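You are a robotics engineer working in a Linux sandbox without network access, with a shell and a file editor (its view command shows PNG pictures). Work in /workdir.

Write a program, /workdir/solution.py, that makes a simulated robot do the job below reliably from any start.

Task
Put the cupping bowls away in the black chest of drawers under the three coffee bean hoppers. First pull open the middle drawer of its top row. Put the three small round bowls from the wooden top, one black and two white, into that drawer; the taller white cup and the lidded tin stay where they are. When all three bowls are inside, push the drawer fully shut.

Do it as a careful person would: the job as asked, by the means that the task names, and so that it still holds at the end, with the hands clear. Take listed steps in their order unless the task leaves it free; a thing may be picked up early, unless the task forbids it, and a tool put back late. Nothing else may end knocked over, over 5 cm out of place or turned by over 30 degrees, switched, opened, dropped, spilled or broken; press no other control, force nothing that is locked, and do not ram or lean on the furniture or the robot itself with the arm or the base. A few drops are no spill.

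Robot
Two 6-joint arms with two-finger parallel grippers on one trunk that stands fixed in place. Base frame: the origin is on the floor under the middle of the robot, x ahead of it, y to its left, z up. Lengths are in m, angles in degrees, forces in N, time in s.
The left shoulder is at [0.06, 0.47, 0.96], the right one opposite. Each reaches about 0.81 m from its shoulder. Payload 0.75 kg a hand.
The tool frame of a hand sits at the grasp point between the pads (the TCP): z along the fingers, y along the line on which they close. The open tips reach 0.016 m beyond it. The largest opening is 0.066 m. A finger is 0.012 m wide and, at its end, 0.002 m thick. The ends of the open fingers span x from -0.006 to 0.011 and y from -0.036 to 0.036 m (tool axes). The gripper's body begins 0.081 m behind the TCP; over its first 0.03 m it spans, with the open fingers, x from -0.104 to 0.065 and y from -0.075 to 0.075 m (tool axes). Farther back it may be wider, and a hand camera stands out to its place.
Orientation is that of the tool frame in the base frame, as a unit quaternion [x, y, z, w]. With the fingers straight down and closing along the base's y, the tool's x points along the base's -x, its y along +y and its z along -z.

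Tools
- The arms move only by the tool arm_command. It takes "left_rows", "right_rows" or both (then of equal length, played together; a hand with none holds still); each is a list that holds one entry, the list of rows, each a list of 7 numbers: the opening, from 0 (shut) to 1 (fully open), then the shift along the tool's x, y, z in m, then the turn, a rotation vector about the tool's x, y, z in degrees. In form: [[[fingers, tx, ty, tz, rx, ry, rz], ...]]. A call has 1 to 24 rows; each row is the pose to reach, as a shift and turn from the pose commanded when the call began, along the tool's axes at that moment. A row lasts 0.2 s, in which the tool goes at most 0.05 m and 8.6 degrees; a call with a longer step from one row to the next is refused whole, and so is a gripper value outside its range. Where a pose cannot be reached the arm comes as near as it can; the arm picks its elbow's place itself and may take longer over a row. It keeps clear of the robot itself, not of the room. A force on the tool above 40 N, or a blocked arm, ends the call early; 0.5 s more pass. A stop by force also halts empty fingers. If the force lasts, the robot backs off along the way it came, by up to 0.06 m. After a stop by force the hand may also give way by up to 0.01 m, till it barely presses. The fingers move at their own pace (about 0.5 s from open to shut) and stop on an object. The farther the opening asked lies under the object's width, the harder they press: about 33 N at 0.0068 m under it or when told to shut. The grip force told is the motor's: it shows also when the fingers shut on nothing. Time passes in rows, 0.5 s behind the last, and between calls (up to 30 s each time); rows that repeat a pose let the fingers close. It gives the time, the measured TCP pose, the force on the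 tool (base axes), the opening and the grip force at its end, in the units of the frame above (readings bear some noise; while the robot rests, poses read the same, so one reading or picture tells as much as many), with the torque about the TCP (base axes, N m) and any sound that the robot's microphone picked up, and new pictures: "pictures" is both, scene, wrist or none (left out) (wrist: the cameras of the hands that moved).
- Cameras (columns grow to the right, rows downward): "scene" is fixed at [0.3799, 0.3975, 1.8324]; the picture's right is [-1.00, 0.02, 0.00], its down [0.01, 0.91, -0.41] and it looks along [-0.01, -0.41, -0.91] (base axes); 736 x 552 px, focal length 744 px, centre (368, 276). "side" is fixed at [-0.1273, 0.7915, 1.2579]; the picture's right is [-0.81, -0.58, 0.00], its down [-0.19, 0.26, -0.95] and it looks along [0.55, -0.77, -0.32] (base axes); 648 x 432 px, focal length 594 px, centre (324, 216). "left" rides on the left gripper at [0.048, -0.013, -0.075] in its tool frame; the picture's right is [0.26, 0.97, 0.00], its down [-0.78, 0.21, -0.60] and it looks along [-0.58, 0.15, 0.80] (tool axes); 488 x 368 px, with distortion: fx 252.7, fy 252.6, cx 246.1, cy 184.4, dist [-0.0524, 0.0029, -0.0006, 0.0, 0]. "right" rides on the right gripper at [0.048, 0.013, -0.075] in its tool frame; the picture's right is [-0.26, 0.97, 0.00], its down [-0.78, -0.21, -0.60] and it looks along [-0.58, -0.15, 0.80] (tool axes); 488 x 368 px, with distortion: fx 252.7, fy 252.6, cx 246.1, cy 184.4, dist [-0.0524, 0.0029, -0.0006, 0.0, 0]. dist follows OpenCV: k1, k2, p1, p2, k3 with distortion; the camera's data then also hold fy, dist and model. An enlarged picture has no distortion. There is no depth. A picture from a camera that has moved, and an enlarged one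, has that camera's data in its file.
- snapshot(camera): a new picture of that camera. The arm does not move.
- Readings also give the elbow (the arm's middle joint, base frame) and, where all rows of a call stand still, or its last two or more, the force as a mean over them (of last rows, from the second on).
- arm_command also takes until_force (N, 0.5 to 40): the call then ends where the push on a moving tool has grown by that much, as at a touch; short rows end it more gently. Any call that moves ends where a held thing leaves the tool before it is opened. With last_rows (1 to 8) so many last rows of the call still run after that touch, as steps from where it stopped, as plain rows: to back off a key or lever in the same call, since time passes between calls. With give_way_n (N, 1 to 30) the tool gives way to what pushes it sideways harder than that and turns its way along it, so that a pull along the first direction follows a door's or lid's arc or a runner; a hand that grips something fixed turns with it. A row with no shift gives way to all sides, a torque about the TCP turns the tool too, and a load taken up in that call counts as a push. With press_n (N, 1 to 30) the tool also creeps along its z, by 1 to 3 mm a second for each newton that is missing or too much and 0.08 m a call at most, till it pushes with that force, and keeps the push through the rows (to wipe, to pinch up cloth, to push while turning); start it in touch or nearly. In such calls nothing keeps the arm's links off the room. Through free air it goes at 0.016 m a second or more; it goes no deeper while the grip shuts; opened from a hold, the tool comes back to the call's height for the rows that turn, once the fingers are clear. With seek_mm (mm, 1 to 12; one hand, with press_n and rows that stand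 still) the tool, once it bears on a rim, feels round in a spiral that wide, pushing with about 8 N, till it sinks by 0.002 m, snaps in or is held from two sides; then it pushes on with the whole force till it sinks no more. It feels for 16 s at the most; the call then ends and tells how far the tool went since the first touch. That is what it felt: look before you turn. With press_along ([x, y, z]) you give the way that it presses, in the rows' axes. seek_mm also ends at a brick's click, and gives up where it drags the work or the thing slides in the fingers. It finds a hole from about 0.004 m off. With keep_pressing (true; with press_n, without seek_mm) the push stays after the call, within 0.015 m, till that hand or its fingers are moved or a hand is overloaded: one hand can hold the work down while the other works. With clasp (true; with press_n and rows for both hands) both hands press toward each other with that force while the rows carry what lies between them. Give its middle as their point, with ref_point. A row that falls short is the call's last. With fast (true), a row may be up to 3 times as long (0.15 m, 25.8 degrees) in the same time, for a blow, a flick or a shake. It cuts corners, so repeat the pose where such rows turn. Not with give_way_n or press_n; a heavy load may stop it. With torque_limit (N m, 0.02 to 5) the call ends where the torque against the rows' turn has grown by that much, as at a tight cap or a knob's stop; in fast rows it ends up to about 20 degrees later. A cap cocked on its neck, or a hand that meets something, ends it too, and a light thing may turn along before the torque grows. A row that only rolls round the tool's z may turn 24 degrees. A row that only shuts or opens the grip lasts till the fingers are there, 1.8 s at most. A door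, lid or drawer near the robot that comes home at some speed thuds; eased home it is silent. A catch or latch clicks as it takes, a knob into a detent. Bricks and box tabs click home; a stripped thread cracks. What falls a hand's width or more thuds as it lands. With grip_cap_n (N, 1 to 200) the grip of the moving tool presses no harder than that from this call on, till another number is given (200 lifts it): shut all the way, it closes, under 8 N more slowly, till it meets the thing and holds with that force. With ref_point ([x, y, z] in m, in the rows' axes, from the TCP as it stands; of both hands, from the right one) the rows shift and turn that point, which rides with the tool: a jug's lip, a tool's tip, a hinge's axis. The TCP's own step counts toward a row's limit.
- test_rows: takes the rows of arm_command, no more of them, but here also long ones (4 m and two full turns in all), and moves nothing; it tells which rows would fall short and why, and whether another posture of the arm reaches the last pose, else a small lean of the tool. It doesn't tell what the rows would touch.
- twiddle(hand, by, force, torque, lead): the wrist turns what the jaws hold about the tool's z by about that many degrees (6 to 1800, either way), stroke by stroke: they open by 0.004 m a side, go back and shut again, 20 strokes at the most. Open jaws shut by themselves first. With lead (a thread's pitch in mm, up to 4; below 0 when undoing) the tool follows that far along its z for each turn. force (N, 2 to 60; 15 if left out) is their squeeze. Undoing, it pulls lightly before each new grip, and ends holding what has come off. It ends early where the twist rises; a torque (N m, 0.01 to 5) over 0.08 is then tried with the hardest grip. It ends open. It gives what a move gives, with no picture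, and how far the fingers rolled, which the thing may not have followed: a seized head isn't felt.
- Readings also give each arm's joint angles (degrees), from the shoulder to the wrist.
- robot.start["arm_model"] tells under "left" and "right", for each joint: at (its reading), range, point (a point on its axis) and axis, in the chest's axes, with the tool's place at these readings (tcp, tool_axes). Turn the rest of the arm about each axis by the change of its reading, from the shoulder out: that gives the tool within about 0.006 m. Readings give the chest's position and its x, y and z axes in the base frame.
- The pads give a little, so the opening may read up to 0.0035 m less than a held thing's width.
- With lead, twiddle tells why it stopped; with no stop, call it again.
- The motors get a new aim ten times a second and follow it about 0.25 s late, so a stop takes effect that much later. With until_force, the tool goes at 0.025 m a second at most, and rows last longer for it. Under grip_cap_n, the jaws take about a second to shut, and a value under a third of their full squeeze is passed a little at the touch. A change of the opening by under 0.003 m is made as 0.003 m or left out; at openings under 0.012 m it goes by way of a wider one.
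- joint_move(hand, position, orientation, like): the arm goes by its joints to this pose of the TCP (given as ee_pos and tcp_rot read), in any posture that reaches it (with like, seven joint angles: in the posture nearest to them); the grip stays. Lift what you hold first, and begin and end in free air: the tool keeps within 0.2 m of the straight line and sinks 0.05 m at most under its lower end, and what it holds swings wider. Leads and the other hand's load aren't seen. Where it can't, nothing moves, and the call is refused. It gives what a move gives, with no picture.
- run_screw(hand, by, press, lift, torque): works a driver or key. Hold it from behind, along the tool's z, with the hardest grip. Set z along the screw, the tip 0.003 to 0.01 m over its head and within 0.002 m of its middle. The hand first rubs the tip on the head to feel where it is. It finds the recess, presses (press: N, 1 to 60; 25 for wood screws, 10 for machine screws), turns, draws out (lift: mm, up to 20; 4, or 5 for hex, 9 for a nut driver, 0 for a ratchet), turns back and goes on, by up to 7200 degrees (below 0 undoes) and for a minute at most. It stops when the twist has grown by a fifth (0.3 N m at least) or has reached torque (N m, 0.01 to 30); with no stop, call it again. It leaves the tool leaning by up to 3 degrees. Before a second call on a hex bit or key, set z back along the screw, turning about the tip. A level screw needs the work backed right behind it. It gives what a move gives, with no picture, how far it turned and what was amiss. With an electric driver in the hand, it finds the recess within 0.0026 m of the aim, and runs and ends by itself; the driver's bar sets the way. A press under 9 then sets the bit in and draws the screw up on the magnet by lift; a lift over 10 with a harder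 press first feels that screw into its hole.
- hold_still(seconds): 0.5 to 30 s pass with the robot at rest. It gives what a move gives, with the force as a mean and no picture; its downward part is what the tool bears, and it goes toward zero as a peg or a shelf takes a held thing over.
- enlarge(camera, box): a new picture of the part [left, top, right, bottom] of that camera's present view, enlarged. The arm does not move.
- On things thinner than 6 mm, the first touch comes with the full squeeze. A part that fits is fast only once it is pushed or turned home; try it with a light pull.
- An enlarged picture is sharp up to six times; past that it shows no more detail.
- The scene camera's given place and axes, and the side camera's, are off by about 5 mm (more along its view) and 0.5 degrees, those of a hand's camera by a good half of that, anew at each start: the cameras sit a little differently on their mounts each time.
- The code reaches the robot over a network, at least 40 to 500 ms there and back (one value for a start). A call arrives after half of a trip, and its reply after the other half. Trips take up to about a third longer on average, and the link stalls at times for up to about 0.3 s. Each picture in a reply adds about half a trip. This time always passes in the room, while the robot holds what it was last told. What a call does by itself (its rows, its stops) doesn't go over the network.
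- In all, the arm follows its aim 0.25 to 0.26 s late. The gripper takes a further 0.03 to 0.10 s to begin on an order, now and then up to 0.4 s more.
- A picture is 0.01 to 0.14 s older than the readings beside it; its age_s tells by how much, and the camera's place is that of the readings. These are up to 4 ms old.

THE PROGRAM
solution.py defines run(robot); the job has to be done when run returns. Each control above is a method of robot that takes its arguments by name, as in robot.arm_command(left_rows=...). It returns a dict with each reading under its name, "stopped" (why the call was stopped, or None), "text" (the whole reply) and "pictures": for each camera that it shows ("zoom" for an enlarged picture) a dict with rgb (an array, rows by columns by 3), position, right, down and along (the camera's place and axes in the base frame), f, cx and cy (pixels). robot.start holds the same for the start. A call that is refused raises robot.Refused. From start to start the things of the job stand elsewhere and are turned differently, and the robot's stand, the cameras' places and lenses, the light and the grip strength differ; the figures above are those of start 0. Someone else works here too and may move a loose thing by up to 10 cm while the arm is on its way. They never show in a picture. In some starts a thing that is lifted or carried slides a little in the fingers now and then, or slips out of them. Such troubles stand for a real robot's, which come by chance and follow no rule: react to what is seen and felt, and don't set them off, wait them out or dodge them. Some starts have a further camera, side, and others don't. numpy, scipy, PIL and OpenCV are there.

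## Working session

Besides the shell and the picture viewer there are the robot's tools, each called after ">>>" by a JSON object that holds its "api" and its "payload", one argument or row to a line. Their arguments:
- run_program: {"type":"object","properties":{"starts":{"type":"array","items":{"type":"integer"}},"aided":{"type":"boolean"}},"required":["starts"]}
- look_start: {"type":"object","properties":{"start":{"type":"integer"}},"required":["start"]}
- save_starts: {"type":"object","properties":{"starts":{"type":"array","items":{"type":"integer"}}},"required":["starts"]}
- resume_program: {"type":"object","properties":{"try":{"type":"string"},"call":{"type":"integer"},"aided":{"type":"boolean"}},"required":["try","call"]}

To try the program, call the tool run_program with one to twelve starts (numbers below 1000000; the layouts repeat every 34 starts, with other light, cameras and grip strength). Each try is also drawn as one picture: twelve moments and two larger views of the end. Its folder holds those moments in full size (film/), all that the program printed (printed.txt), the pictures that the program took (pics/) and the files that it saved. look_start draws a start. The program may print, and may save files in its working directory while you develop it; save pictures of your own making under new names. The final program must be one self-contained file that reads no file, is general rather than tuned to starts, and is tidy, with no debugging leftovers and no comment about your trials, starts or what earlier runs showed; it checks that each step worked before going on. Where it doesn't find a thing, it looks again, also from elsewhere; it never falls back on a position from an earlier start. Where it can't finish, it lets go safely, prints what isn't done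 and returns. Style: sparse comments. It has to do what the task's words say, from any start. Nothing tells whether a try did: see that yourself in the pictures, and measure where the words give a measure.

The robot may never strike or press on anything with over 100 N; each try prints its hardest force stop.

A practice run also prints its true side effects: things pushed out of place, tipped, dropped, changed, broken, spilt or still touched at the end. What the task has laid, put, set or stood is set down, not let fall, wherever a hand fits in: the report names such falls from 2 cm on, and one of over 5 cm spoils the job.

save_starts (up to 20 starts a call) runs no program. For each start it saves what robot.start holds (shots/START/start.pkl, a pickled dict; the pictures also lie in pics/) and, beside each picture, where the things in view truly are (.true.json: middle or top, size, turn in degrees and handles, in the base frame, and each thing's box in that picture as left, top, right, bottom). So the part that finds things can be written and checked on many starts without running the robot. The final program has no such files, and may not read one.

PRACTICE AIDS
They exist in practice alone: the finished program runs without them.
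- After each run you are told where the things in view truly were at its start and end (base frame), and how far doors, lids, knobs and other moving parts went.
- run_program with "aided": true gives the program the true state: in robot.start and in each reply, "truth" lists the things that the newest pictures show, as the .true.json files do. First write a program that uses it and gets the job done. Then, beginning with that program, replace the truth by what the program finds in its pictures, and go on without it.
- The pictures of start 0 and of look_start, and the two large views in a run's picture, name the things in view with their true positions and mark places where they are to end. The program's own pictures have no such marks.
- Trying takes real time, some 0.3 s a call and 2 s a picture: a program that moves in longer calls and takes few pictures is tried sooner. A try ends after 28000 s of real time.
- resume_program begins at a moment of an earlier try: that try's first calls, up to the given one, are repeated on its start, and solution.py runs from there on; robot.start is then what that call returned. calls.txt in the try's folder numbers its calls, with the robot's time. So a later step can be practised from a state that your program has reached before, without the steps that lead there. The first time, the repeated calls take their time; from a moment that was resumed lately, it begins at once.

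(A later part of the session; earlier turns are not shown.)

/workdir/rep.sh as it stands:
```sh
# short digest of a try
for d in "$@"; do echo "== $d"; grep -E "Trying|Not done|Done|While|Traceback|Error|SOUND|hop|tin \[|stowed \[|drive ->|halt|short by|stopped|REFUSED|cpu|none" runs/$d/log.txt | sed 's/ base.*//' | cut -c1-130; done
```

>>> {"api": "run_program", "payload": {
  "starts": [108,114,115,117,118,119,120,122,123,124]
}}

```text
start 108: the program ran to its end; ended at 520 s after 210 calls; force stops 0; side effects: none; picture: runs/018_start108/film.png
truly, at the start (base frame, m): top spare lid drawer middle [0.573, 0.235, 0.754], slid to 0.0 (shut 0.0, open 0.218); cupping bowl middle [0.498, -0.165, 0.93], turned 46.0 degrees; cupping bowl middle [0.496, 0.014, 0.93], turned -3.0 degrees; cupping bowl middle [0.624, -0.131, 0.93], turned 89.0 degrees; decaf bean bin lever middle [0.595, 0.104, 1.166], turned to -0.0 degrees (shut 0.0, open 50.0); kenya bean bin lever middle [0.595, 0.314, 1.166], turned to -0.0 degrees (shut 0.0, open 50.0)
truly, at the end (base frame, m): top spare lid drawer middle [0.573, 0.235, 0.754], slid to -0.0 (shut 0.0, open 0.218); cupping bowl middle [0.572, 0.297, 0.726], turned -133.0 degrees; cupping bowl middle [0.669, 0.238, 0.726], turned 46.0 degrees; cupping bowl middle [0.568, 0.187, 0.726], turned 77.0 degrees; brazil bean bin lever middle [0.595, 0.524, 1.166], turned to -0.0 degrees (shut 0.0, open 50.0); kenya bean bin lever middle [0.595, 0.314, 1.166], turned to -0.0 degrees (shut 0.0, open 50.0); bean cup middle [0.62, 0.58, 0.955], turned 90.0 degrees
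truly, parts that move: top spare lid drawer slides from 0 (shut) to 218 (open) mm: 0 at the start, 0 to 218.4 on the way, -0 at the end; decaf bean bin lever turns from 0 (shut) to 50 (open) degrees: -0 at the start, -0 to -0 on the way, -0 at the end; kenya bean bin lever turns from 0 (shut) to 50 (open) degrees: -0 at the start, -0 to -0 on the way, -0 at the end; brazil bean bin lever turns from 0 (shut) to 50 (open) degrees: -0 at the start, -0 to -0 on the way, -0 at the end; decaf bean bin hopper lid turns from 0 (shut) to 100 (open) degrees: -0 at the start, -0 to -0 on the way, -0 at the end; top sachet drawer slides from 0 (shut) to 218 (open) mm: 0 at the start, 0 to 0 on the way, 0 at the end; second spare lid drawer slides from 0 (shut) to 218 (open) mm: 0 at the start, 0 to 0 on the way, 0 at the end; top napkin drawer slides from 0 (shut) to 218 (open) mm: 0 at the start, 0 to 0 on the way, 0 at the end
Done: the three bowls are in the drawer and it is shut.
cpu 119 looks 55 MB 277

start 114: the program ran to its end; ended at 365 s after 155 calls; force stops 0; side effects: none; picture: runs/018_start114/film.png
truly, at the start (base frame, m): top spare lid drawer middle [0.501, -0.522, 0.754], slid to 0.0 (shut 0.0, open 0.218); cupping bowl middle [0.158, -0.75, 0.93], turned -109.0 degrees; cupping bowl middle [0.258, -0.674, 0.93], turned -41.0 degrees; cupping bowl middle [0.24, -0.856, 0.93], turned 45.0 degrees; locker door nine middle [0.582, 0.369, 1.208], turned to 0.0 degrees (shut 0.0, open 95.0); locker door thirteen middle [0.582, 0.369, 0.982], turned to 0.0 degrees (shut 0.0, open 95.0); decaf bean bin lever middle [0.423, -0.63, 1.166], turned to -0.0 degrees (shut 0.0, open 50.0); kenya bean bin lever middle [0.572, -0.482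, 1.166], turned to -0.0 degrees (shut 0.0, open 50.0); locker door five middle [0.582, 0.369, 1.432], turned to 0.0 degrees (shut 0.0, open 95.0); locker door seventeen middle [0.582, 0.369, 0.758], turned to 0.0 degrees (shut 0.0, open 95.0); brazil bean bin lever middle [0.72, -0.333, 1.166], turned to -0.0 degrees (shut 0.0, open 50.0); locker door ten middle [0.724, 0.227, 1.208], turned to 0.0 degrees (shut 0.0, open 95.0); locker door fourteen middle [0.724, 0.227, 0.982], turned to 0.0 degrees (shut 0.0, open 95.0)
truly, at the end (base frame, m): top spare lid drawer middle [0.501, -0.522, 0.754], slid to -0.0 (shut 0.0, open 0.218); cupping bowl middle [0.458, -0.561, 0.726], turned 83.0 degrees; cupping bowl middle [0.553, -0.592, 0.726], turned -83.0 degrees; cupping bowl middle [0.541, -0.486, 0.726], turned -162.0 degrees; decaf bean bin lever middle [0.423, -0.63, 1.166], turned to -0.0 degrees (shut 0.0, open 50.0); kenya bean bin lever middle [0.572, -0.482, 1.166], turned to -0.0 degrees (shut 0.0, open 50.0); locker door nine middle [0.582, 0.369, 1.208], turned to 0.0 degrees (shut 0.0, open 95.0); locker door thirteen middle [0.582, 0.369, 0.982], turned to 0.0 degrees (shut 0.0, open 95.0); decaf bean bin hopper lid middle [0.492, -0.62, 1.466], turned to -0.0 degrees (shut 0.0, open 100.0)
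truly, parts that move: top spare lid drawer slides from 0 (shut) to 218 (open) mm: 0 at the start, 0 to 209.9 on the way, -0 at the end; locker door nine turns from 0 (shut) to 95 (open) degrees: 0 at the start, 0 to 0 on the way, 0 at the end; locker door thirteen turns from 0 (shut) to 95 (open) degrees: 0 at the start, 0 to 0 on the way, 0 at the end; decaf bean bin lever turns from 0 (shut) to 50 (open) degrees: -0 at the start, -0 to -0 on the way, -0 at the end; kenya bean bin lever turns from 0 (shut) to 50 (open) degrees: -0 at the start, -0 to -0 on the way, -0 at the end; locker door five turns from 0 (shut) to 95 (open) degrees: 0 at the start, 0 to 0 on the way, 0 at the end; locker door seventeen turns from 0 (shut) to 95 (open) degrees: 0 at the start, 0 to 0 on the way, 0 at the end; brazil bean bin lever turns from 0 (shut) to 50 (open) degrees: -0 at the start, -0 to -0 on the way, -0 at the end
Trying again: the bowl is no longer where it was seen
Done: the three bowls are in the drawer and it is shut.
cpu 83 looks 41 MB 239

start 115: the program ran to its end; ended at 318 s after 141 calls; force stops 0; side effects: none; picture: runs/018_start115/film.png
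truly, at the start (base frame, m): top spare lid drawer middle [0.713, -0.381, 0.754], slid to 0.0 (shut 0.0, open 0.218); cupping bowl middle [0.383, -0.62, 0.93], turned -123.0 degrees; cupping bowl middle [0.528, -0.6, 0.93], turned -41.0 degrees; cupping bowl middle [0.46, -0.707, 0.93], turned 45.0 degrees; decaf bean bin lever middle [0.636, -0.489, 1.166], turned to -0.0 degrees (shut 0.0, open 50.0); refill tin lid middle [0.555, -0.76, 1.025], turned -135.0 degrees; refill tin middle [0.555, -0.76, 0.955], turned -135.0 degrees
truly, at the end (base frame, m): top spare lid drawer middle [0.713, -0.381, 0.754], slid to -0.0 (shut 0.0, open 0.218); cupping bowl middle [0.68, -0.417, 0.726], turned 72.0 degrees; cupping bowl middle [0.794, -0.468, 0.726], turned -49.0 degrees; cupping bowl middle [0.755, -0.339, 0.726], turned -164.0 degrees; decaf bean bin lever middle [0.636, -0.489, 1.166], turned to -0.0 degrees (shut 0.0, open 50.0); refill tin lid middle [0.555, -0.76, 1.025], turned -135.0 degrees
truly, parts that move: top spare lid drawer slides from 0 (shut) to 218 (open) mm: 0 at the start, 0 to 218.4 on the way, -0 at the end; decaf bean bin lever turns from 0 (shut) to 50 (open) degrees: -0 at the start, -0 to -0 on the way, -0 at the end; kenya bean bin lever turns from 0 (shut) to 50 (open) degrees: -0 at the start, -0 to -0 on the way, -0 at the end; brazil bean bin lever turns from 0 (shut) to 50 (open) degrees: -0 at the start, -0 to -0 on the way, -0 at the end; top sachet drawer slides from 0 (shut) to 218 (open) mm: 0 at the start, 0 to 0 on the way, 0 at the end; decaf bean bin hopper lid turns from 0 (shut) to 100 (open) degrees: -0 at the start, -0 to -0 on the way, -0 at the end; second spare lid drawer slides from 0 (shut) to 218 (open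) mm: 0 at the start, 0 to 0 on the way, 0 at the end; top napkin drawer slides from 0 (shut) to 218 (open) mm: 0 at the start, 0 to 0 on the way, 0 at the end
Trying again: the bowl is no longer where it was seen
Done: the three bowls are in the drawer and it is shut.
cpu 84 looks 39 MB 247

start 117: the program ran to its end; ended at 331 s after 152 calls; force stops 0; side effects: none; picture: runs/018_start117/film.png
truly, at the start (base frame, m): top spare lid drawer middle [0.642, -0.31, 0.754], slid to 0.0 (shut 0.0, open 0.218); cupping bowl middle [0.286, -0.537, 0.93], turned -33.0 degrees; cupping bowl middle [0.472, -0.505, 0.93], turned -8.0 degrees; cupping bowl middle [0.399, -0.607, 0.93], turned -46.0 degrees; decaf bean bin lever middle [0.565, -0.418, 1.166], turned to -0.0 degrees (shut 0.0, open 50.0); kenya bean bin lever middle [0.713, -0.269, 1.166], turned to -0.0 degrees (shut 0.0, open 50.0); locker door nine middle [0.724, 0.581, 1.208], turned to 0.0 degrees (shut 0.0, open 95.0)
truly, at the end (base frame, m): top spare lid drawer middle [0.642, -0.31, 0.754], slid to -0.0 (shut 0.0, open 0.218); cupping bowl middle [0.62, -0.346, 0.726], turned 161.0 degrees; cupping bowl middle [0.71, -0.398, 0.726], turned -42.0 degrees; cupping bowl middle [0.713, -0.296, 0.726], turned 97.0 degrees; decaf bean bin lever middle [0.565, -0.418, 1.166], turned to -0.0 degrees (shut 0.0, open 50.0); refill tin lid middle [0.474, -0.7, 1.025], turned -135.0 degrees; refill tin middle [0.474, -0.7, 0.955], turned -135.0 degrees; top sachet drawer middle [0.43, -0.522, 0.754], slid to 0.0 (shut 0.0, open 0.218)
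truly, parts that move: top spare lid drawer slides from 0 (shut) to 218 (open) mm: 0 at the start, 0 to 218.4 on the way, -0 at the end; decaf bean bin lever turns from 0 (shut) to 50 (open) degrees: -0 at the start, -0 to -0 on the way, -0 at the end; kenya bean bin lever turns from 0 (shut) to 50 (open) degrees: -0 at the start, -0 to -0 on the way, -0 at the end; locker door nine turns from 0 (shut) to 95 (open) degrees: 0 at the start, 0 to 0 on the way, 0 at the end; top sachet drawer slides from 0 (shut) to 218 (open) mm: 0 at the start, 0 to 0 on the way, 0 at the end; brazil bean bin lever turns from 0 (shut) to 50 (open) degrees: -0 at the start, -0 to -0 on the way, -0 at the end; decaf bean bin hopper lid turns from 0 (shut) to 100 (open) degrees: -0 at the start, -0 to -0 on the way, -0 at the end; second spare lid drawer slides from 0 (shut) to 218 (open) mm: 0 at the start, 0 to 0 on the way, 0 at the end
Done: the three bowls are in the drawer and it is shut.
cpu 69 looks 35 MB 222

start 118: the program ran to its end; ended at 330 s after 130 calls; force stops 0; side effects: none; picture: runs/018_start118/film.png
truly, at the start (base frame, m): top spare lid drawer middle [0.642, -0.381, 0.754], slid to 0.0 (shut 0.0, open 0.218); cupping bowl middle [0.308, -0.59, 0.93], turned -60.0 degrees; cupping bowl middle [0.455, -0.559, 0.93], turned 59.0 degrees; cupping bowl middle [0.434, -0.717, 0.93], turned 45.0 degrees; decaf bean bin lever middle [0.565, -0.489, 1.166], turned to -0.0 degrees (shut 0.0, open 50.0); locker door nine middle [0.724, 0.51, 1.208], turned to 0.0 degrees (shut 0.0, open 95.0); locker door thirteen middle [0.724, 0.51, 0.982], turned to 0.0 degrees (shut 0.0, open 95.0); top sachet drawer middle [0.43, -0.593, 0.754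], slid to 0.0 (shut 0.0, open 0.218); kenya bean bin lever middle [0.713, -0.34, 1.166], turned to -0.0 degrees (shut 0.0, open 50.0); refill tin lid middle [0.529, -0.77, 1.025], turned -135.0 degrees
truly, at the end (base frame, m): top spare lid drawer middle [0.642, -0.381, 0.754], slid to -0.0 (shut 0.0, open 0.218); cupping bowl middle [0.677, -0.334, 0.726], turned 45.0 degrees; cupping bowl middle [0.706, -0.437, 0.726], turned 104.0 degrees; cupping bowl middle [0.598, -0.423, 0.726], turned -136.0 degrees; decaf bean bin lever middle [0.565, -0.489, 1.166], turned to -0.0 degrees (shut 0.0, open 50.0); refill tin lid middle [0.529, -0.77, 1.025], turned -135.0 degrees; top sachet drawer middle [0.43, -0.593, 0.754], slid to 0.0 (shut 0.0, open 0.218)
truly, parts that move: top spare lid drawer slides from 0 (shut) to 218 (open) mm: 0 at the start, 0 to 218.4 on the way, -0 at the end; decaf bean bin lever turns from 0 (shut) to 50 (open) degrees: -0 at the start, -0 to -0 on the way, -0 at the end; locker door nine turns from 0 (shut) to 95 (open) degrees: 0 at the start, 0 to 0 on the way, 0 at the end; locker door thirteen turns from 0 (shut) to 95 (open) degrees: 0 at the start, 0 to 0 on the way, 0 at the end; top sachet drawer slides from 0 (shut) to 218 (open) mm: 0 at the start, 0 to 0 on the way, 0 at the end; kenya bean bin lever turns from 0 (shut) to 50 (open) degrees: -0 at the start, -0 to -0 on the way, -0 at the end; brazil bean bin lever turns from 0 (shut) to 50 (open) degrees: -0 at the start, -0 to -0 on the way, -0 at the end; decaf bean bin hopper lid turns from 0 (shut) to 100 (open) degrees: -0 at the start, -0 to -0 on the way, -0 at the end
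Done: the three bowls are in the drawer and it is shut.
cpu 69 looks 35 MB 222

start 119: the program ran to its end; ended at 293 s after 143 calls; force stops 0; side effects: none; picture: runs/018_start119/film.png
truly, at the start (base frame, m): top spare lid drawer middle [0.642, -0.31, 0.754], slid to 0.0 (shut 0.0, open 0.218); cupping bowl middle [0.435, -0.422, 0.93], turned 129.0 degrees; cupping bowl middle [0.52, -0.328, 0.93], turned 45.0 degrees; cupping bowl middle [0.465, -0.595, 0.93], turned -178.0 degrees; decaf bean bin lever middle [0.565, -0.418, 1.166], turned to -0.0 degrees (shut 0.0, open 50.0); kenya bean bin lever middle [0.713, -0.269, 1.166], turned to -0.0 degrees (shut 0.0, open 50.0); refill tin lid middle [0.611, -0.563, 1.025], turned -135.0 degrees; refill tin middle [0.611, -0.563, 0.955], turned -135.0 degrees; locker door nine middle [0.724, 0.581, 1.208], turned to 0.0 degrees (shut 0.0, open 95.0); decaf bean bin hopper lid middle [0.634, -0.408, 1.466], turned to -0.0 degrees (shut 0.0, open 100.0)
truly, at the end (base frame, m): top spare lid drawer middle [0.642, -0.31, 0.754], slid to -0.0 (shut 0.0, open 0.218); cupping bowl middle [0.607, -0.351, 0.726], turned -34.0 degrees; cupping bowl middle [0.705, -0.378, 0.726], turned 44.0 degrees; cupping bowl middle [0.681, -0.269, 0.726], turned -35.0 degrees; decaf bean bin lever middle [0.565, -0.418, 1.166], turned to -0.0 degrees (shut 0.0, open 50.0); refill tin lid middle [0.611, -0.563, 1.025], turned -135.0 degrees; refill tin middle [0.611, -0.563, 0.955], turned -135.0 degrees; top sachet drawer middle [0.43, -0.522, 0.754], slid to 0.0 (shut 0.0, open 0.218)
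truly, parts that move: top spare lid drawer slides from 0 (shut) to 218 (open) mm: 0 at the start, 0 to 218.4 on the way, -0 at the end; decaf bean bin lever turns from 0 (shut) to 50 (open) degrees: -0 at the start, -0 to -0 on the way, -0 at the end; kenya bean bin lever turns from 0 (shut) to 50 (open) degrees: -0 at the start, -0 to -0 on the way, -0 at the end; locker door nine turns from 0 (shut) to 95 (open) degrees: 0 at the start, 0 to 0 on the way, 0 at the end; decaf bean bin hopper lid turns from 0 (shut) to 100 (open) degrees: -0 at the start, -0 to -0 on the way, -0 at the end; top sachet drawer slides from 0 (shut) to 218 (open) mm: 0 at the start, 0 to 0 on the way, 0 at the end; brazil bean bin lever turns from 0 (shut) to 50 (open) degrees: -0 at the start, -0 to -0 on the way, -0 at the end; second spare lid drawer slides from 0 (shut) to 218 (open) mm: 0 at the start, 0 to 0 on the way, 0 at the end
Done: the three bowls are in the drawer and it is shut.
cpu 71 looks 35 MB 222

start 120: the program ran to its end; ended at 309 s after 143 calls; force stops 0; side effects: none; picture: runs/018_start120/film.png
truly, at the start (base frame, m): top spare lid drawer middle [0.571, -0.451, 0.754], slid to 0.0 (shut 0.0, open 0.218); cupping bowl middle [0.283, -0.655, 0.93], turned 123.0 degrees; cupping bowl middle [0.384, -0.535, 0.93], turned 45.0 degrees; cupping bowl middle [0.38, -0.716, 0.93], turned 45.0 degrees; decaf bean bin lever middle [0.494, -0.559, 1.166], turned to -0.0 degrees (shut 0.0, open 50.0); locker door nine middle [0.653, 0.44, 1.208], turned to 0.0 degrees (shut 0.0, open 95.0); kenya bean bin lever middle [0.643, -0.411, 1.166], turned to -0.0 degrees (shut 0.0, open 50.0); locker door thirteen middle [0.653, 0.44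, 0.982], turned to 0.0 degrees (shut 0.0, open 95.0); decaf bean bin hopper lid middle [0.563, -0.549, 1.466], turned to -0.0 degrees (shut 0.0, open 100.0); refill tin lid middle [0.476, -0.769, 1.025], turned -135.0 degrees; locker door five middle [0.653, 0.44, 1.432], turned to 0.0 degrees (shut 0.0, open 95.0)
truly, at the end (base frame, m): top spare lid drawer middle [0.571, -0.451, 0.754], slid to -0.0 (shut 0.0, open 0.218); cupping bowl middle [0.524, -0.488, 0.726], turned -35.0 degrees; cupping bowl middle [0.637, -0.516, 0.726], turned 62.0 degrees; cupping bowl middle [0.603, -0.406, 0.726], turned 112.0 degrees; decaf bean bin lever middle [0.494, -0.559, 1.166], turned to -0.0 degrees (shut 0.0, open 50.0); refill tin lid middle [0.476, -0.769, 1.025], turned -135.0 degrees; kenya bean bin lever middle [0.643, -0.411, 1.166], turned to -0.0 degrees (shut 0.0, open 50.0); locker door nine middle [0.653, 0.44, 1.208], turned to 0.0 degrees (shut 0.0, open 95.0); refill tin middle [0.476, -0.769, 0.955], turned -135.0 degrees; locker door thirteen middle [0.653, 0.44, 0.982], turned to 0.0 degrees (shut 0.0, open 95.0); top sachet drawer middle [0.359, -0.663, 0.754], slid to 0.0 (shut 0.0, open 0.218)
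truly, parts that move: top spare lid drawer slides from 0 (shut) to 218 (open) mm: 0 at the start, 0 to 218.4 on the way, -0 at the end; decaf bean bin lever turns from 0 (shut) to 50 (open) degrees: -0 at the start, -0 to -0 on the way, -0 at the end; locker door nine turns from 0 (shut) to 95 (open) degrees: 0 at the start, 0 to 0 on the way, 0 at the end; kenya bean bin lever turns from 0 (shut) to 50 (open) degrees: -0 at the start, -0 to -0 on the way, -0 at the end; locker door thirteen turns from 0 (shut) to 95 (open) degrees: 0 at the start, 0 to 0 on the way, 0 at the end; decaf bean bin hopper lid turns from 0 (shut) to 100 (open) degrees: -0 at the start, -0 to -0 on the way, -0 at the end; locker door five turns from 0 (shut) to 95 (open) degrees: 0 at the start, 0 to 0 on the way, 0 at the end; top sachet drawer slides from 0 (shut) to 218 (open) mm: 0 at the start, 0 to 0 on the way, 0 at the end
Trying again: the bowl is no longer where it was seen
Done: the three bowls are in the drawer and it is shut.
cpu 80 looks 39 MB 240

start 122: the program ran to its end; ended at 324 s after 141 calls; force stops 0; side effects: none; picture: runs/018_start122/film.png
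truly, at the start (base frame, m): top spare lid drawer middle [0.642, -0.381, 0.754], slid to 0.0 (shut 0.0, open 0.218); cupping bowl middle [0.403, -0.504, 0.93], turned 88.0 degrees; cupping bowl middle [0.518, -0.401, 0.93], turned 45.0 degrees; cupping bowl middle [0.515, -0.581, 0.93], turned 45.0 degrees; decaf bean bin lever middle [0.565, -0.489, 1.166], turned to -0.0 degrees (shut 0.0, open 50.0); locker door nine middle [0.724, 0.51, 1.208], turned to 0.0 degrees (shut 0.0, open 95.0); kenya bean bin lever middle [0.713, -0.34, 1.166], turned to -0.0 degrees (shut 0.0, open 50.0)
truly, at the end (base frame, m): top spare lid drawer middle [0.642, -0.381, 0.754], slid to -0.0 (shut 0.0, open 0.218); cupping bowl middle [0.61, -0.428, 0.726], turned 11.0 degrees; cupping bowl middle [0.713, -0.458, 0.726], turned 45.0 degrees; cupping bowl middle [0.685, -0.345, 0.726], turned 75.0 degrees; decaf bean bin lever middle [0.565, -0.489, 1.166], turned to -0.0 degrees (shut 0.0, open 50.0); refill tin lid middle [0.61, -0.634, 1.025], turned -135.0 degrees; top sachet drawer middle [0.43, -0.593, 0.754], slid to 0.0 (shut 0.0, open 0.218); refill tin middle [0.61, -0.634, 0.955], turned -135.0 degrees
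truly, parts that move: top spare lid drawer slides from 0 (shut) to 218 (open) mm: 0 at the start, 0 to 218.4 on the way, -0 at the end; decaf bean bin lever turns from 0 (shut) to 50 (open) degrees: -0 at the start, -0 to -0 on the way, -0 at the end; locker door nine turns from 0 (shut) to 95 (open) degrees: 0 at the start, 0 to 0 on the way, 0 at the end; kenya bean bin lever turns from 0 (shut) to 50 (open) degrees: -0 at the start, -0 to -0 on the way, -0 at the end; top sachet drawer slides from 0 (shut) to 218 (open) mm: 0 at the start, 0 to 0 on the way, 0 at the end; brazil bean bin lever turns from 0 (shut) to 50 (open) degrees: -0 at the start, -0 to -0 on the way, -0 at the end; decaf bean bin hopper lid turns from 0 (shut) to 100 (open) degrees: -0 at the start, -0 to -0 on the way, -0 at the end; second spare lid drawer slides from 0 (shut) to 218 (open) mm: 0 at the start, 0 to 0 on the way, 0 at the end
Done: the three bowls are in the drawer and it is shut.
cpu 68 looks 35 MB 224

start 123: the program ran to its end; ended at 338 s after 144 calls; force stops 0; side effects: none; picture: runs/018_start123/film.png
truly, at the start (base frame, m): top spare lid drawer middle [0.642, -0.31, 0.754], slid to 0.0 (shut 0.0, open 0.218); cupping bowl middle [0.339, -0.515, 0.93], turned -29.0 degrees; cupping bowl middle [0.501, -0.347, 0.93], turned 45.0 degrees; cupping bowl middle [0.498, -0.528, 0.93], turned 45.0 degrees; decaf bean bin lever middle [0.565, -0.418, 1.166], turned to -0.0 degrees (shut 0.0, open 50.0); refill tin lid middle [0.593, -0.581, 1.025], turned -135.0 degrees; locker door nine middle [0.724, 0.581, 1.208], turned to 0.0 degrees (shut 0.0, open 95.0); refill tin middle [0.593, -0.581, 0.955], turned -135.0 degrees; locker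 door thirteen middle [0.724, 0.581, 0.982], turned to 0.0 degrees (shut 0.0, open 95.0); top sachet drawer middle [0.43, -0.522, 0.754], slid to 0.0 (shut 0.0, open 0.218); kenya bean bin lever middle [0.713, -0.269, 1.166], turned to -0.0 degrees (shut 0.0, open 50.0)
truly, at the end (base frame, m): top spare lid drawer middle [0.642, -0.31, 0.754], slid to -0.0 (shut 0.0, open 0.218); cupping bowl middle [0.681, -0.263, 0.726], turned 125.0 degrees; cupping bowl middle [0.703, -0.366, 0.726], turned 41.0 degrees; cupping bowl middle [0.597, -0.351, 0.726], turned -117.0 degrees; decaf bean bin lever middle [0.565, -0.418, 1.166], turned to -0.0 degrees (shut 0.0, open 50.0); refill tin lid middle [0.593, -0.581, 1.025], turned -135.0 degrees; refill tin middle [0.593, -0.581, 0.955], turned -135.0 degrees; top sachet drawer middle [0.43, -0.522, 0.754], slid to 0.0 (shut 0.0, open 0.218)
truly, parts that move: top spare lid drawer slides from 0 (shut) to 218 (open) mm: 0 at the start, 0 to 218.4 on the way, -0 at the end; decaf bean bin lever turns from 0 (shut) to 50 (open) degrees: -0 at the start, -0 to -0 on the way, -0 at the end; locker door nine turns from 0 (shut) to 95 (open) degrees: 0 at the start, 0 to 0 on the way, 0 at the end; locker door thirteen turns from 0 (shut) to 95 (open) degrees: 0 at the start, 0 to 0 on the way, 0 at the end; top sachet drawer slides from 0 (shut) to 218 (open) mm: 0 at the start, 0 to 0 on the way, 0 at the end; kenya bean bin lever turns from 0 (shut) to 50 (open) degrees: -0 at the start, -0 to -0 on the way, -0 at the end; brazil bean bin lever turns from 0 (shut) to 50 (open) degrees: -0 at the start, -0 to -0 on the way, -0 at the end; decaf bean bin hopper lid turns from 0 (shut) to 100 (open) degrees: -0 at the start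, -0 to -0 on the way, -0 at the end
Done: the three bowls are in the drawer and it is shut.
cpu 69 looks 35 MB 232

start 124: the program ran to its end; ended at 333 s after 140 calls; force stops 0; side effects: none; picture: runs/018_start124/film.png
truly, at the start (base frame, m): top spare lid drawer middle [0.501, -0.522, 0.754], slid to 0.0 (shut 0.0, open 0.218); cupping bowl middle [0.209, -0.788, 0.93], turned 95.0 degrees; cupping bowl middle [0.258, -0.657, 0.93], turned 135.0 degrees; cupping bowl middle [0.299, -0.878, 0.93], turned 132.0 degrees; kenya bean bin lever middle [0.572, -0.482, 1.166], turned to -0.0 degrees (shut 0.0, open 50.0); decaf bean bin lever middle [0.423, -0.63, 1.166], turned to -0.0 degrees (shut 0.0, open 50.0); locker door nine middle [0.582, 0.369, 1.208], turned to 0.0 degrees (shut 0.0, open 95.0); locker door thirteen middle [0.582, 0.369, 0.982], turned to 0.0 degrees (shut 0.0, open 95.0); brazil bean bin lever middle [0.72, -0.333, 1.166], turned to -0.0 degrees (shut 0.0, open 50.0); locker door five middle [0.582, 0.369, 1.432], turned to 0.0 degrees (shut 0.0, open 95.0); decaf bean bin hopper lid middle [0.492, -0.62, 1.466], turned to -0.0 degrees (shut 0.0, open 100.0); kenya bean bin hopper lid middle [0.641, -0.471, 1.466], turned to -0.0 degrees (shut 0.0, open 100.0)
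truly, at the end (base frame, m): top spare lid drawer middle [0.501, -0.522, 0.754], slid to -0.0 (shut 0.0, open 0.218); cupping bowl middle [0.457, -0.562, 0.726], turned -62.0 degrees; cupping bowl middle [0.554, -0.6, 0.726], turned 64.0 degrees; cupping bowl middle [0.547, -0.491, 0.726], turned -67.0 degrees; decaf bean bin lever middle [0.423, -0.63, 1.166], turned to -0.0 degrees (shut 0.0, open 50.0); kenya bean bin lever middle [0.572, -0.482, 1.166], turned to -0.0 degrees (shut 0.0, open 50.0); locker door nine middle [0.582, 0.369, 1.208], turned to 0.0 degrees (shut 0.0, open 95.0); locker door thirteen middle [0.582, 0.369, 0.982], turned to 0.0 degrees (shut 0.0, open 95.0); decaf bean bin hopper lid middle [0.492, -0.62, 1.466], turned to -0.0 degrees (shut 0.0, open 100.0)
truly, parts that move: top spare lid drawer slides from 0 (shut) to 218 (open) mm: 0 at the start, 0 to 210 on the way, -0 at the end; kenya bean bin lever turns from 0 (shut) to 50 (open) degrees: -0 at the start, -0 to -0 on the way, -0 at the end; decaf bean bin lever turns from 0 (shut) to 50 (open) degrees: -0 at the start, -0 to -0 on the way, -0 at the end; locker door nine turns from 0 (shut) to 95 (open) degrees: 0 at the start, 0 to 0 on the way, 0 at the end; locker door thirteen turns from 0 (shut) to 95 (open) degrees: 0 at the start, 0 to 0 on the way, 0 at the end; brazil bean bin lever turns from 0 (shut) to 50 (open) degrees: -0 at the start, -0 to -0 on the way, -0 at the end; locker door five turns from 0 (shut) to 95 (open) degrees: 0 at the start, 0 to 0 on the way, 0 at the end; decaf bean bin hopper lid turns from 0 (shut) to 100 (open) degrees: -0 at the start, -0 to -0 on the way, -0 at the end
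Done: the three bowls are in the drawer and it is shut.
cpu 82 looks 38 MB 241
```

```bash
cd /workdir && ls && cat mk.sh && wc -l src/*.py && sh rep.sh 018_start114 018_start124 2>&1 | head -120
```

```text
a.txt
b.txt
ba.py
base.py
dev.py
em.py
geo.pkl
lg.py
lib.py
log.txt
mk.sh
mont.py
ov.py
pics
rep.sh
runs
shots
show.py
solution.py
src
src_bak1
src_bak2
start0
study.py
summ.py
t1.py
t2.py
t4.py
t5.py
t6.py
t7.py
t8.py
t9.py
trk.py
view
cd /workdir; cat src/core.py src/vision.py src/plan.py src/task.py $( [ "$1" = final ] || echo src/debug.py ) > solution.py; python3 -c "import solution" && wc -l solution.py
   51 src/a0.py
   89 src/collect.py
  268 src/core.py
   69 src/debug.py
  330 src/plan.py
  589 src/task.py
  348 src/vision.py
 1744 total
== 018_start114
  25.2  bowls [[75, -281], [59, -404], [191, -423]] tin [293, -389]
  65.6   drive -> False
  92.8   drive -> True
 109.2  bowls [[76, -281], [60, -406], [192, -422]] tin [292, -389]
 161.6  stowed [[-5, -14]]
 170.8  bowls [[59, -405], [192, -423]] tin [293, -389]
 235.3  stowed [[-93, -61], [-2, -14]]
 244.2  bowls [[191, -421]] tin [292, -389]
Trying again: the bowl is no longer where it was seen
 269.8  bowls [[138, -413]] tin [292, -389]
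 324.0  stowed [[-85, 54], [-94, -59], [-1, -16]]
 343.5    SOUND ['heard: thud']
 351.5   drive -> True
Done: the three bowls are in the drawer and it is shut.
cpu 83 looks 41 MB 239
== 018_start124
  33.2  bowls [[63, -269], [123, -396], [252, -393]] tin [365, -355]
  74.9   drive -> False
 100.6   drive -> True
 116.3  bowls [[62, -269], [122, -398], [250, -395]] tin [365, -355]
 165.7  stowed [[-5, -18]]
 174.8  bowls [[121, -399], [251, -398]] tin [365, -355]
 234.1  stowed [[-98, -64], [-4, -19]]
 242.2  bowls [[247, -393]] tin [365, -355]
 295.6  stowed [[-81, 53], [-3, -20], [-98, -60]]
 313.8    SOUND ['heard: thud']
 319.7   drive -> True
Done: the three bowls are in the drawer and it is shut.
cpu 82 looks 38 MB 241
```

```bash
cd /workdir && cat src/core.py
```

```text
from collections import namedtuple
from copy import copy

import cv2
import numpy as np
from scipy.spatial.transform import Rotation

rad = np.radians
UP = np.array([0.0, 0.0, 1.0])
HANDS = ("left", "right")

# Furniture frame: origin on the floor under the shut drawer's handle, u into the chest, v to its left.
TOP = (0.0035, 0.412, -0.458, 0.458, 0.8715, 0.900)
PLATES = [(0.1078, 0.3235, v - 0.0793, v + 0.0793, 0.900, 0.911) for v in (-0.077, 0.133, 0.343)]
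FRONT_U, HANDLE_Z, TRAVEL = 0.034, 0.789, 0.218
COLUMN, ROW = 0.3, 0.192
PANEL = (FRONT_U, 0.052, -0.147, 0.147, 0.675, 0.864)
INSIDE = (0.066, 0.321, -0.116, 0.116, 0.696, 0.8495)
WALL = 0.0105
TOP_Z, FLOOR_Z = TOP[5], INSIDE[4]
BOWL_R, BOWL_H, FOOT_R = 0.046, 0.060, 0.024
TIN_R, LID_Z, KNOB_Z = 0.047, 1.018, 1.04

SHOULDER = {"left": np.array([0.06, 0.47, 0.96]), "right": np.array([0.06, -0.47, 0.96])}
UPPER, FORE, TOOL, BEND = np.hypot(0.3, 0.06), 0.3, 0.2, np.arctan2(0.06, 0.3)
Q_LOW = rad([-150.0, -70.0, 36.0, -150.0, 18.0, -168.0])
Q_HIGH = rad([150.0, 67.0, 160.0, 150.0, 121.0, 168.0])
JAW = 0.066


class Trouble(Exception):
    pass


# ---------------------------------------------------------------- geometry

def rot(axis, angle):
    angle = np.asarray(angle, float)
    i, j = (axis + 1) % 3, (axis + 2) % 3
    R = np.zeros(angle.shape + (3, 3))
    R[..., axis, axis] = 1
    R[..., i, i] = R[..., j, j] = np.cos(angle)
    R[..., j, i] = np.sin(angle)
    R[..., i, j] = -R[..., j, i]
    return R


def turn(vector):
    return Rotation.from_rotvec(vector).as_matrix()


def turn_of(R):
    return Rotation.from_matrix(R).as_rotvec()


def norm(v):
    return np.linalg.norm(v, axis=-1)


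def unit(v):
    return v / np.maximum(norm(v), 1e-9)[..., None]


def attitude(yaw, lean, tilt):
    """Fingers down and turned by yaw; lean swings them along the jaws' line, tilt across it."""
    return rot(2, yaw) @ rot(1, np.pi) @ rot(0, -np.asarray(lean)) @ rot(1, -np.asarray(tilt))


def resample(path, step):
    path = np.asarray(path, float)
    out = [path[:1]]
    for a, b in zip(path, path[1:]):
        n = max(1, int(np.ceil(np.max(np.abs(b - a) / step))))
        out.append(np.linspace(a, b, n + 1)[1:])
    return np.vstack(out)


def forward(shoulder, q):
    q = np.moveaxis(np.asarray(q, float), -1, 0)
    base = rot(2, q[0])
    elbow = shoulder + UPPER * (base @ rot(1, q[1] + BEND))[..., 2]
    R = base @ rot(1, q[1] + q[2])
    wrist = elbow + FORE * R[..., 2]
    R = R @ rot(2, q[3]) @ rot(1, q[4]) @ rot(2, q[5])
    return wrist + TOOL * R[..., 2], R, elbow, wrist


def inverse(shoulder, p, R):
    w = p - TOOL * R[..., 2] - shoulder
    out, dist = np.hypot(w[..., 0], w[..., 1]), norm(w)
    cosine = (dist ** 2 - UPPER ** 2 - FORE ** 2) / (2 * UPPER * FORE)
    bend = np.arccos(np.clip(cosine, -1, 1)) - np.maximum(cosine - 1, 0)
    upper = np.arctan2(out, w[..., 2]) - np.arctan2(FORE * np.sin(bend), UPPER + FORE * np.cos(bend))
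    swing = np.arctan2(w[..., 1], w[..., 0])
    M = np.swapaxes(rot(2, swing) @ rot(1, upper + bend), -1, -2) @ R
    return np.stack([swing, upper - BEND, bend + BEND, np.arctan2(M[..., 1, 2], M[..., 0, 2]),
                     np.arccos(np.clip(M[..., 2, 2], -1, 1)), np.arctan2(M[..., 2, 1], -M[..., 2, 0])], -1)


def joint_room(q):
    return np.minimum(q - Q_LOW, Q_HIGH - q).min(-1)


def loft(sections, along=0.012, across=0.07):
    """Points on a solid whose sections (x0, x1, y0, y1, depth behind the TCP) are given."""
    points = []
    for x0, x1, y0, y1, back in resample(sections, along):
        xs = np.linspace(x0, x1, int(np.ceil((x1 - x0) / across)) + 1)
        ys = np.linspace(y0, y1, int(np.ceil((y1 - y0) / across)) + 1)
        points += [(x, y, -back) for x in xs for y in ys if x in (x0, x1) or y in (y0, y1)]
    return np.array(points)


FINGER = loft([(-0.005, 0.008, 0.0, 0.002, -0.016), (-0.017, 0.018, 0.003, 0.018, 0.02),
               (-0.028, 0.028, 0.005, 0.026, 0.05), (-0.02, 0.02, 0.006, 0.026, 0.074)])
RAIL = loft([(-0.018, 0.018, -0.075, 0.075, 0.076), (-0.019, 0.019, -0.075, 0.075, 0.099)], 0.03, 0.013)
MOTOR = loft([(-0.034, 0.034, -0.014, 0.014, 0.097), (-0.04, 0.022, -0.023, 0.023, 0.11),
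              (-0.04, 0.022, -0.023, 0.023, 0.135), (-0.03, 0.03, -0.026, 0.026, 0.145),
              (-0.026, 0.026, -0.026, 0.026, 0.22)], 0.013)
BLOCK = loft([(-0.106, -0.104, -0.023, 0.023, 0.10), (-0.114, -0.062, -0.024, 0.024, 0.12),
              (-0.075, -0.062, -0.022, 0.022, 0.141)], 0.015, 0.018)
LENS = loft([(0.052, 0.056, 0.008, 0.02, 0.072), (0.044, 0.065, 0.003, 0.024, 0.083),
             (0.048, 0.055, 0.005, 0.02, 0.094)])


def fingers(opening, part=FINGER):
    one = part + [0, opening * JAW / 2, 0]
    return np.vstack([one, one * [1, -1, 1]])


def body(hand):
    return np.vstack([RAIL, MOTOR, BLOCK, LENS * [1, -1 if hand == "left" else 1, 1]])


def ring(radius, z, n):
    a = np.arange(n) * 2 * np.pi / n
    return np.stack([radius * np.cos(a), radius * np.sin(a), np.full(n, float(z))], -1)


BOWL = np.vstack([ring(BOWL_R + 0.001, 0, 24), ring(BOWL_R, -0.015, 16), ring(0.043, -0.03, 16),
                  ring(0.036, -0.046, 12), ring(FOOT_R, -BOWL_H, 12)])


def handle_box(v):
    return -0.005, FRONT_U, v - 0.075, v + 0.075, HANDLE_Z - 0.005, HANDLE_Z + 0.005


def drawer_boxes(pulled):
    u0, u1, v0, v1, z0, z1 = INSIDE
    boxes = [PANEL, (PANEL[1], u0, v0, v1, z0, z1), (u1, u1 + WALL, v0, v1, z0, z1),
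             (PANEL[1], u1, v0 - WALL, v0, z0 - WALL, z1), (PANEL[1], u1, v1, v1 + WALL, z0 - WALL, z1)]
    return np.array(boxes) - np.array([1, 1, 0, 0, 0, 0]) * pulled


def carcass_boxes():
    half = PANEL[3] + 0.002
    return [(FRONT_U, 0.41, -0.45, -half, 0, TOP[4]), (FRONT_U, 0.41, half, 0.45, 0, TOP[4]),
            (FRONT_U, 0.41, -half, half, 0, PANEL[4]), (PANEL[1], 0.41, -half, half, 0.856, TOP[4])]


def hopper_boxes():
    boxes = []
    for plate in PLATES:
        v = (plate[2] + plate[3]) / 2
        boxes += [(0.138, 0.30, v - 0.042, v + 0.042, 1.09, 1.165), (0.268, 0.30, v - 0.02, v + 0.02, 0.9, 1.09),
                  (0.165, 0.205, v - 0.02, v + 0.02, 1.05, 1.09), (0.122, 0.19, v - 0.07, v - 0.04, 1.11, 1.242)]
    return boxes


def graded_axis(low, fine_low, fine_high, high):
    """Grid lines that are closer in the middle span, and the nearest line's number for each millimetre."""
    lines = np.r_[np.arange(low, fine_low, 9), np.arange(fine_low, fine_high, 3), np.arange(fine_high, high, 9)]
    return np.float32(lines / 1000), np.abs(np.arange(low, high)[:, None] + 0.5 - lines).argmin(1)


class Room:
    """Distance to the nearest obstacle, on a grid in the furniture frame."""
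    CAP = 0.06
    AXES, NEAREST = zip(graded_axis(-600, -400, 400, 480), graded_axis(-900, -480, 200, 700),
                        graded_axis(660, 680, 1060, 1560))

    def __init__(self, grid=None):
        shape = [len(a) for a in self.AXES]
        self.grid = np.full(shape, round(self.CAP * 2000), np.int8) if grid is None else grid.copy()

    def copy(self):
        return Room(self.grid)

    def add(self, box, footprint):
        cut = tuple(slice(*np.searchsorted(a, [box[2 * k] - self.CAP, box[2 * k + 1] + self.CAP]))
                    for k, a in enumerate(self.AXES))
        u, v, z = (a[c] for a, c in zip(self.AXES, cut))
        high = np.maximum(box[4] - z, z - box[5]).astype(np.float32)
        for i, row in enumerate(footprint(u[:, None], v[None, :]).astype(np.float32)):
            flat = row[:, None]
            d = np.hypot(np.maximum(flat, 0), np.maximum(high, 0)) + np.minimum(np.maximum(flat, high), 0)
            view = self.grid[cut][i]
            np.minimum(view, np.rint(np.clip(d, -self.CAP, self.CAP) * 2000).astype(np.int8), out=view)

    @staticmethod
    def rectangle(box, u, v):
        a, b = np.maximum(box[0] - u, u - box[1]), np.maximum(box[2] - v, v - box[3])
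        return np.hypot(np.maximum(a, 0), np.maximum(b, 0)) + np.minimum(np.maximum(a, b), 0)

    def add_box(self, box):
        self.add(box, lambda u, v: self.rectangle(box, u, v))

    def add_post(self, centre, radius, z0, z1):
        cu, cv = centre[:2]
        self.add((cu - radius, cu + radius, cv - radius, cv + radius, z0, z1),
                 lambda u, v: np.hypot(u - cu, v - cv) - radius)

    def add_bowl(self, centre, foot):
        self.add_post(centre, BOWL_R + 0.001, foot + 0.025, foot + BOWL_H)
        self.add_post(centre, 0.038, foot, foot + 0.025)

    def distance(self, points):
        index = 0
        for k, (axis, nearest) in enumerate(zip(self.AXES, self.NEAREST)):
            index = index * len(axis) + nearest.take(((points[..., k] - axis[0]) * 1000).astype(int), mode="clip")
        return self.grid.take(index) * np.float32(0.0005)


class Place:
    """Where the chest stands in the base frame."""

    def __init__(self, x, y, yaw):
        self.origin, self.yaw, self.R = np.array([x, y, 0.0]), yaw, rot(2, yaw)

    def local(self, p):
        return (p - self.origin) @ self.R

    def base(self, p):
        return p @ self.R.T + self.origin

    def moved(self, change):
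        return Place(*(self.origin[:2] + change[:2]), self.yaw + change[2])


def fixed_room(place):
    room = Room()
    for box in [TOP, *carcass_boxes(), *PLATES, *hopper_boxes(), (0.45, 1.0, -2, 2, 0, 2), (-2, 2, 0.64, 1.0, 0, 2)]:
        room.add_box(box)
    for v in (-COLUMN, COLUMN):
        room.add_box(handle_box(v))
    for plate in PLATES:
        room.add_post((0.2, (plate[2] + plate[3]) / 2), 0.08, 1.18, 1.48)
    room.add_post((0.185, 0.345), 0.05, 0.9, 1.0)

    def deck(u, v):
        p = place.base(np.stack(np.broadcast_arrays(u, v, 0.0), -1))
        return Room.rectangle((-0.25, 0.188, -0.613, 0.613), p[..., 0], p[..., 1])

    room.add((-2, 2, -2, 2, 0.77, 0.845), deck)
    room.add_post(place.local(np.array([-0.21, 0.0, 0.0])), 0.04, 0.8, 2.0)
    for hand in HANDS:
        room.add_post(place.local(SHOULDER[hand]), 0.075, 0.8, 0.99)
    return room


def segment_distance(points, a, b):
    d, rel = (b - a)[..., None, :], points - a[..., None, :]
    t = np.clip((rel * d).sum(-1) / (d * d).sum(-1), 0, 1)
    return norm(rel - t[..., None] * d)


def placed(points, p, R):
    return points.astype(np.float32) @ np.swapaxes(R, -1, -2).astype(np.float32) + p[..., None, :].astype(np.float32)
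```

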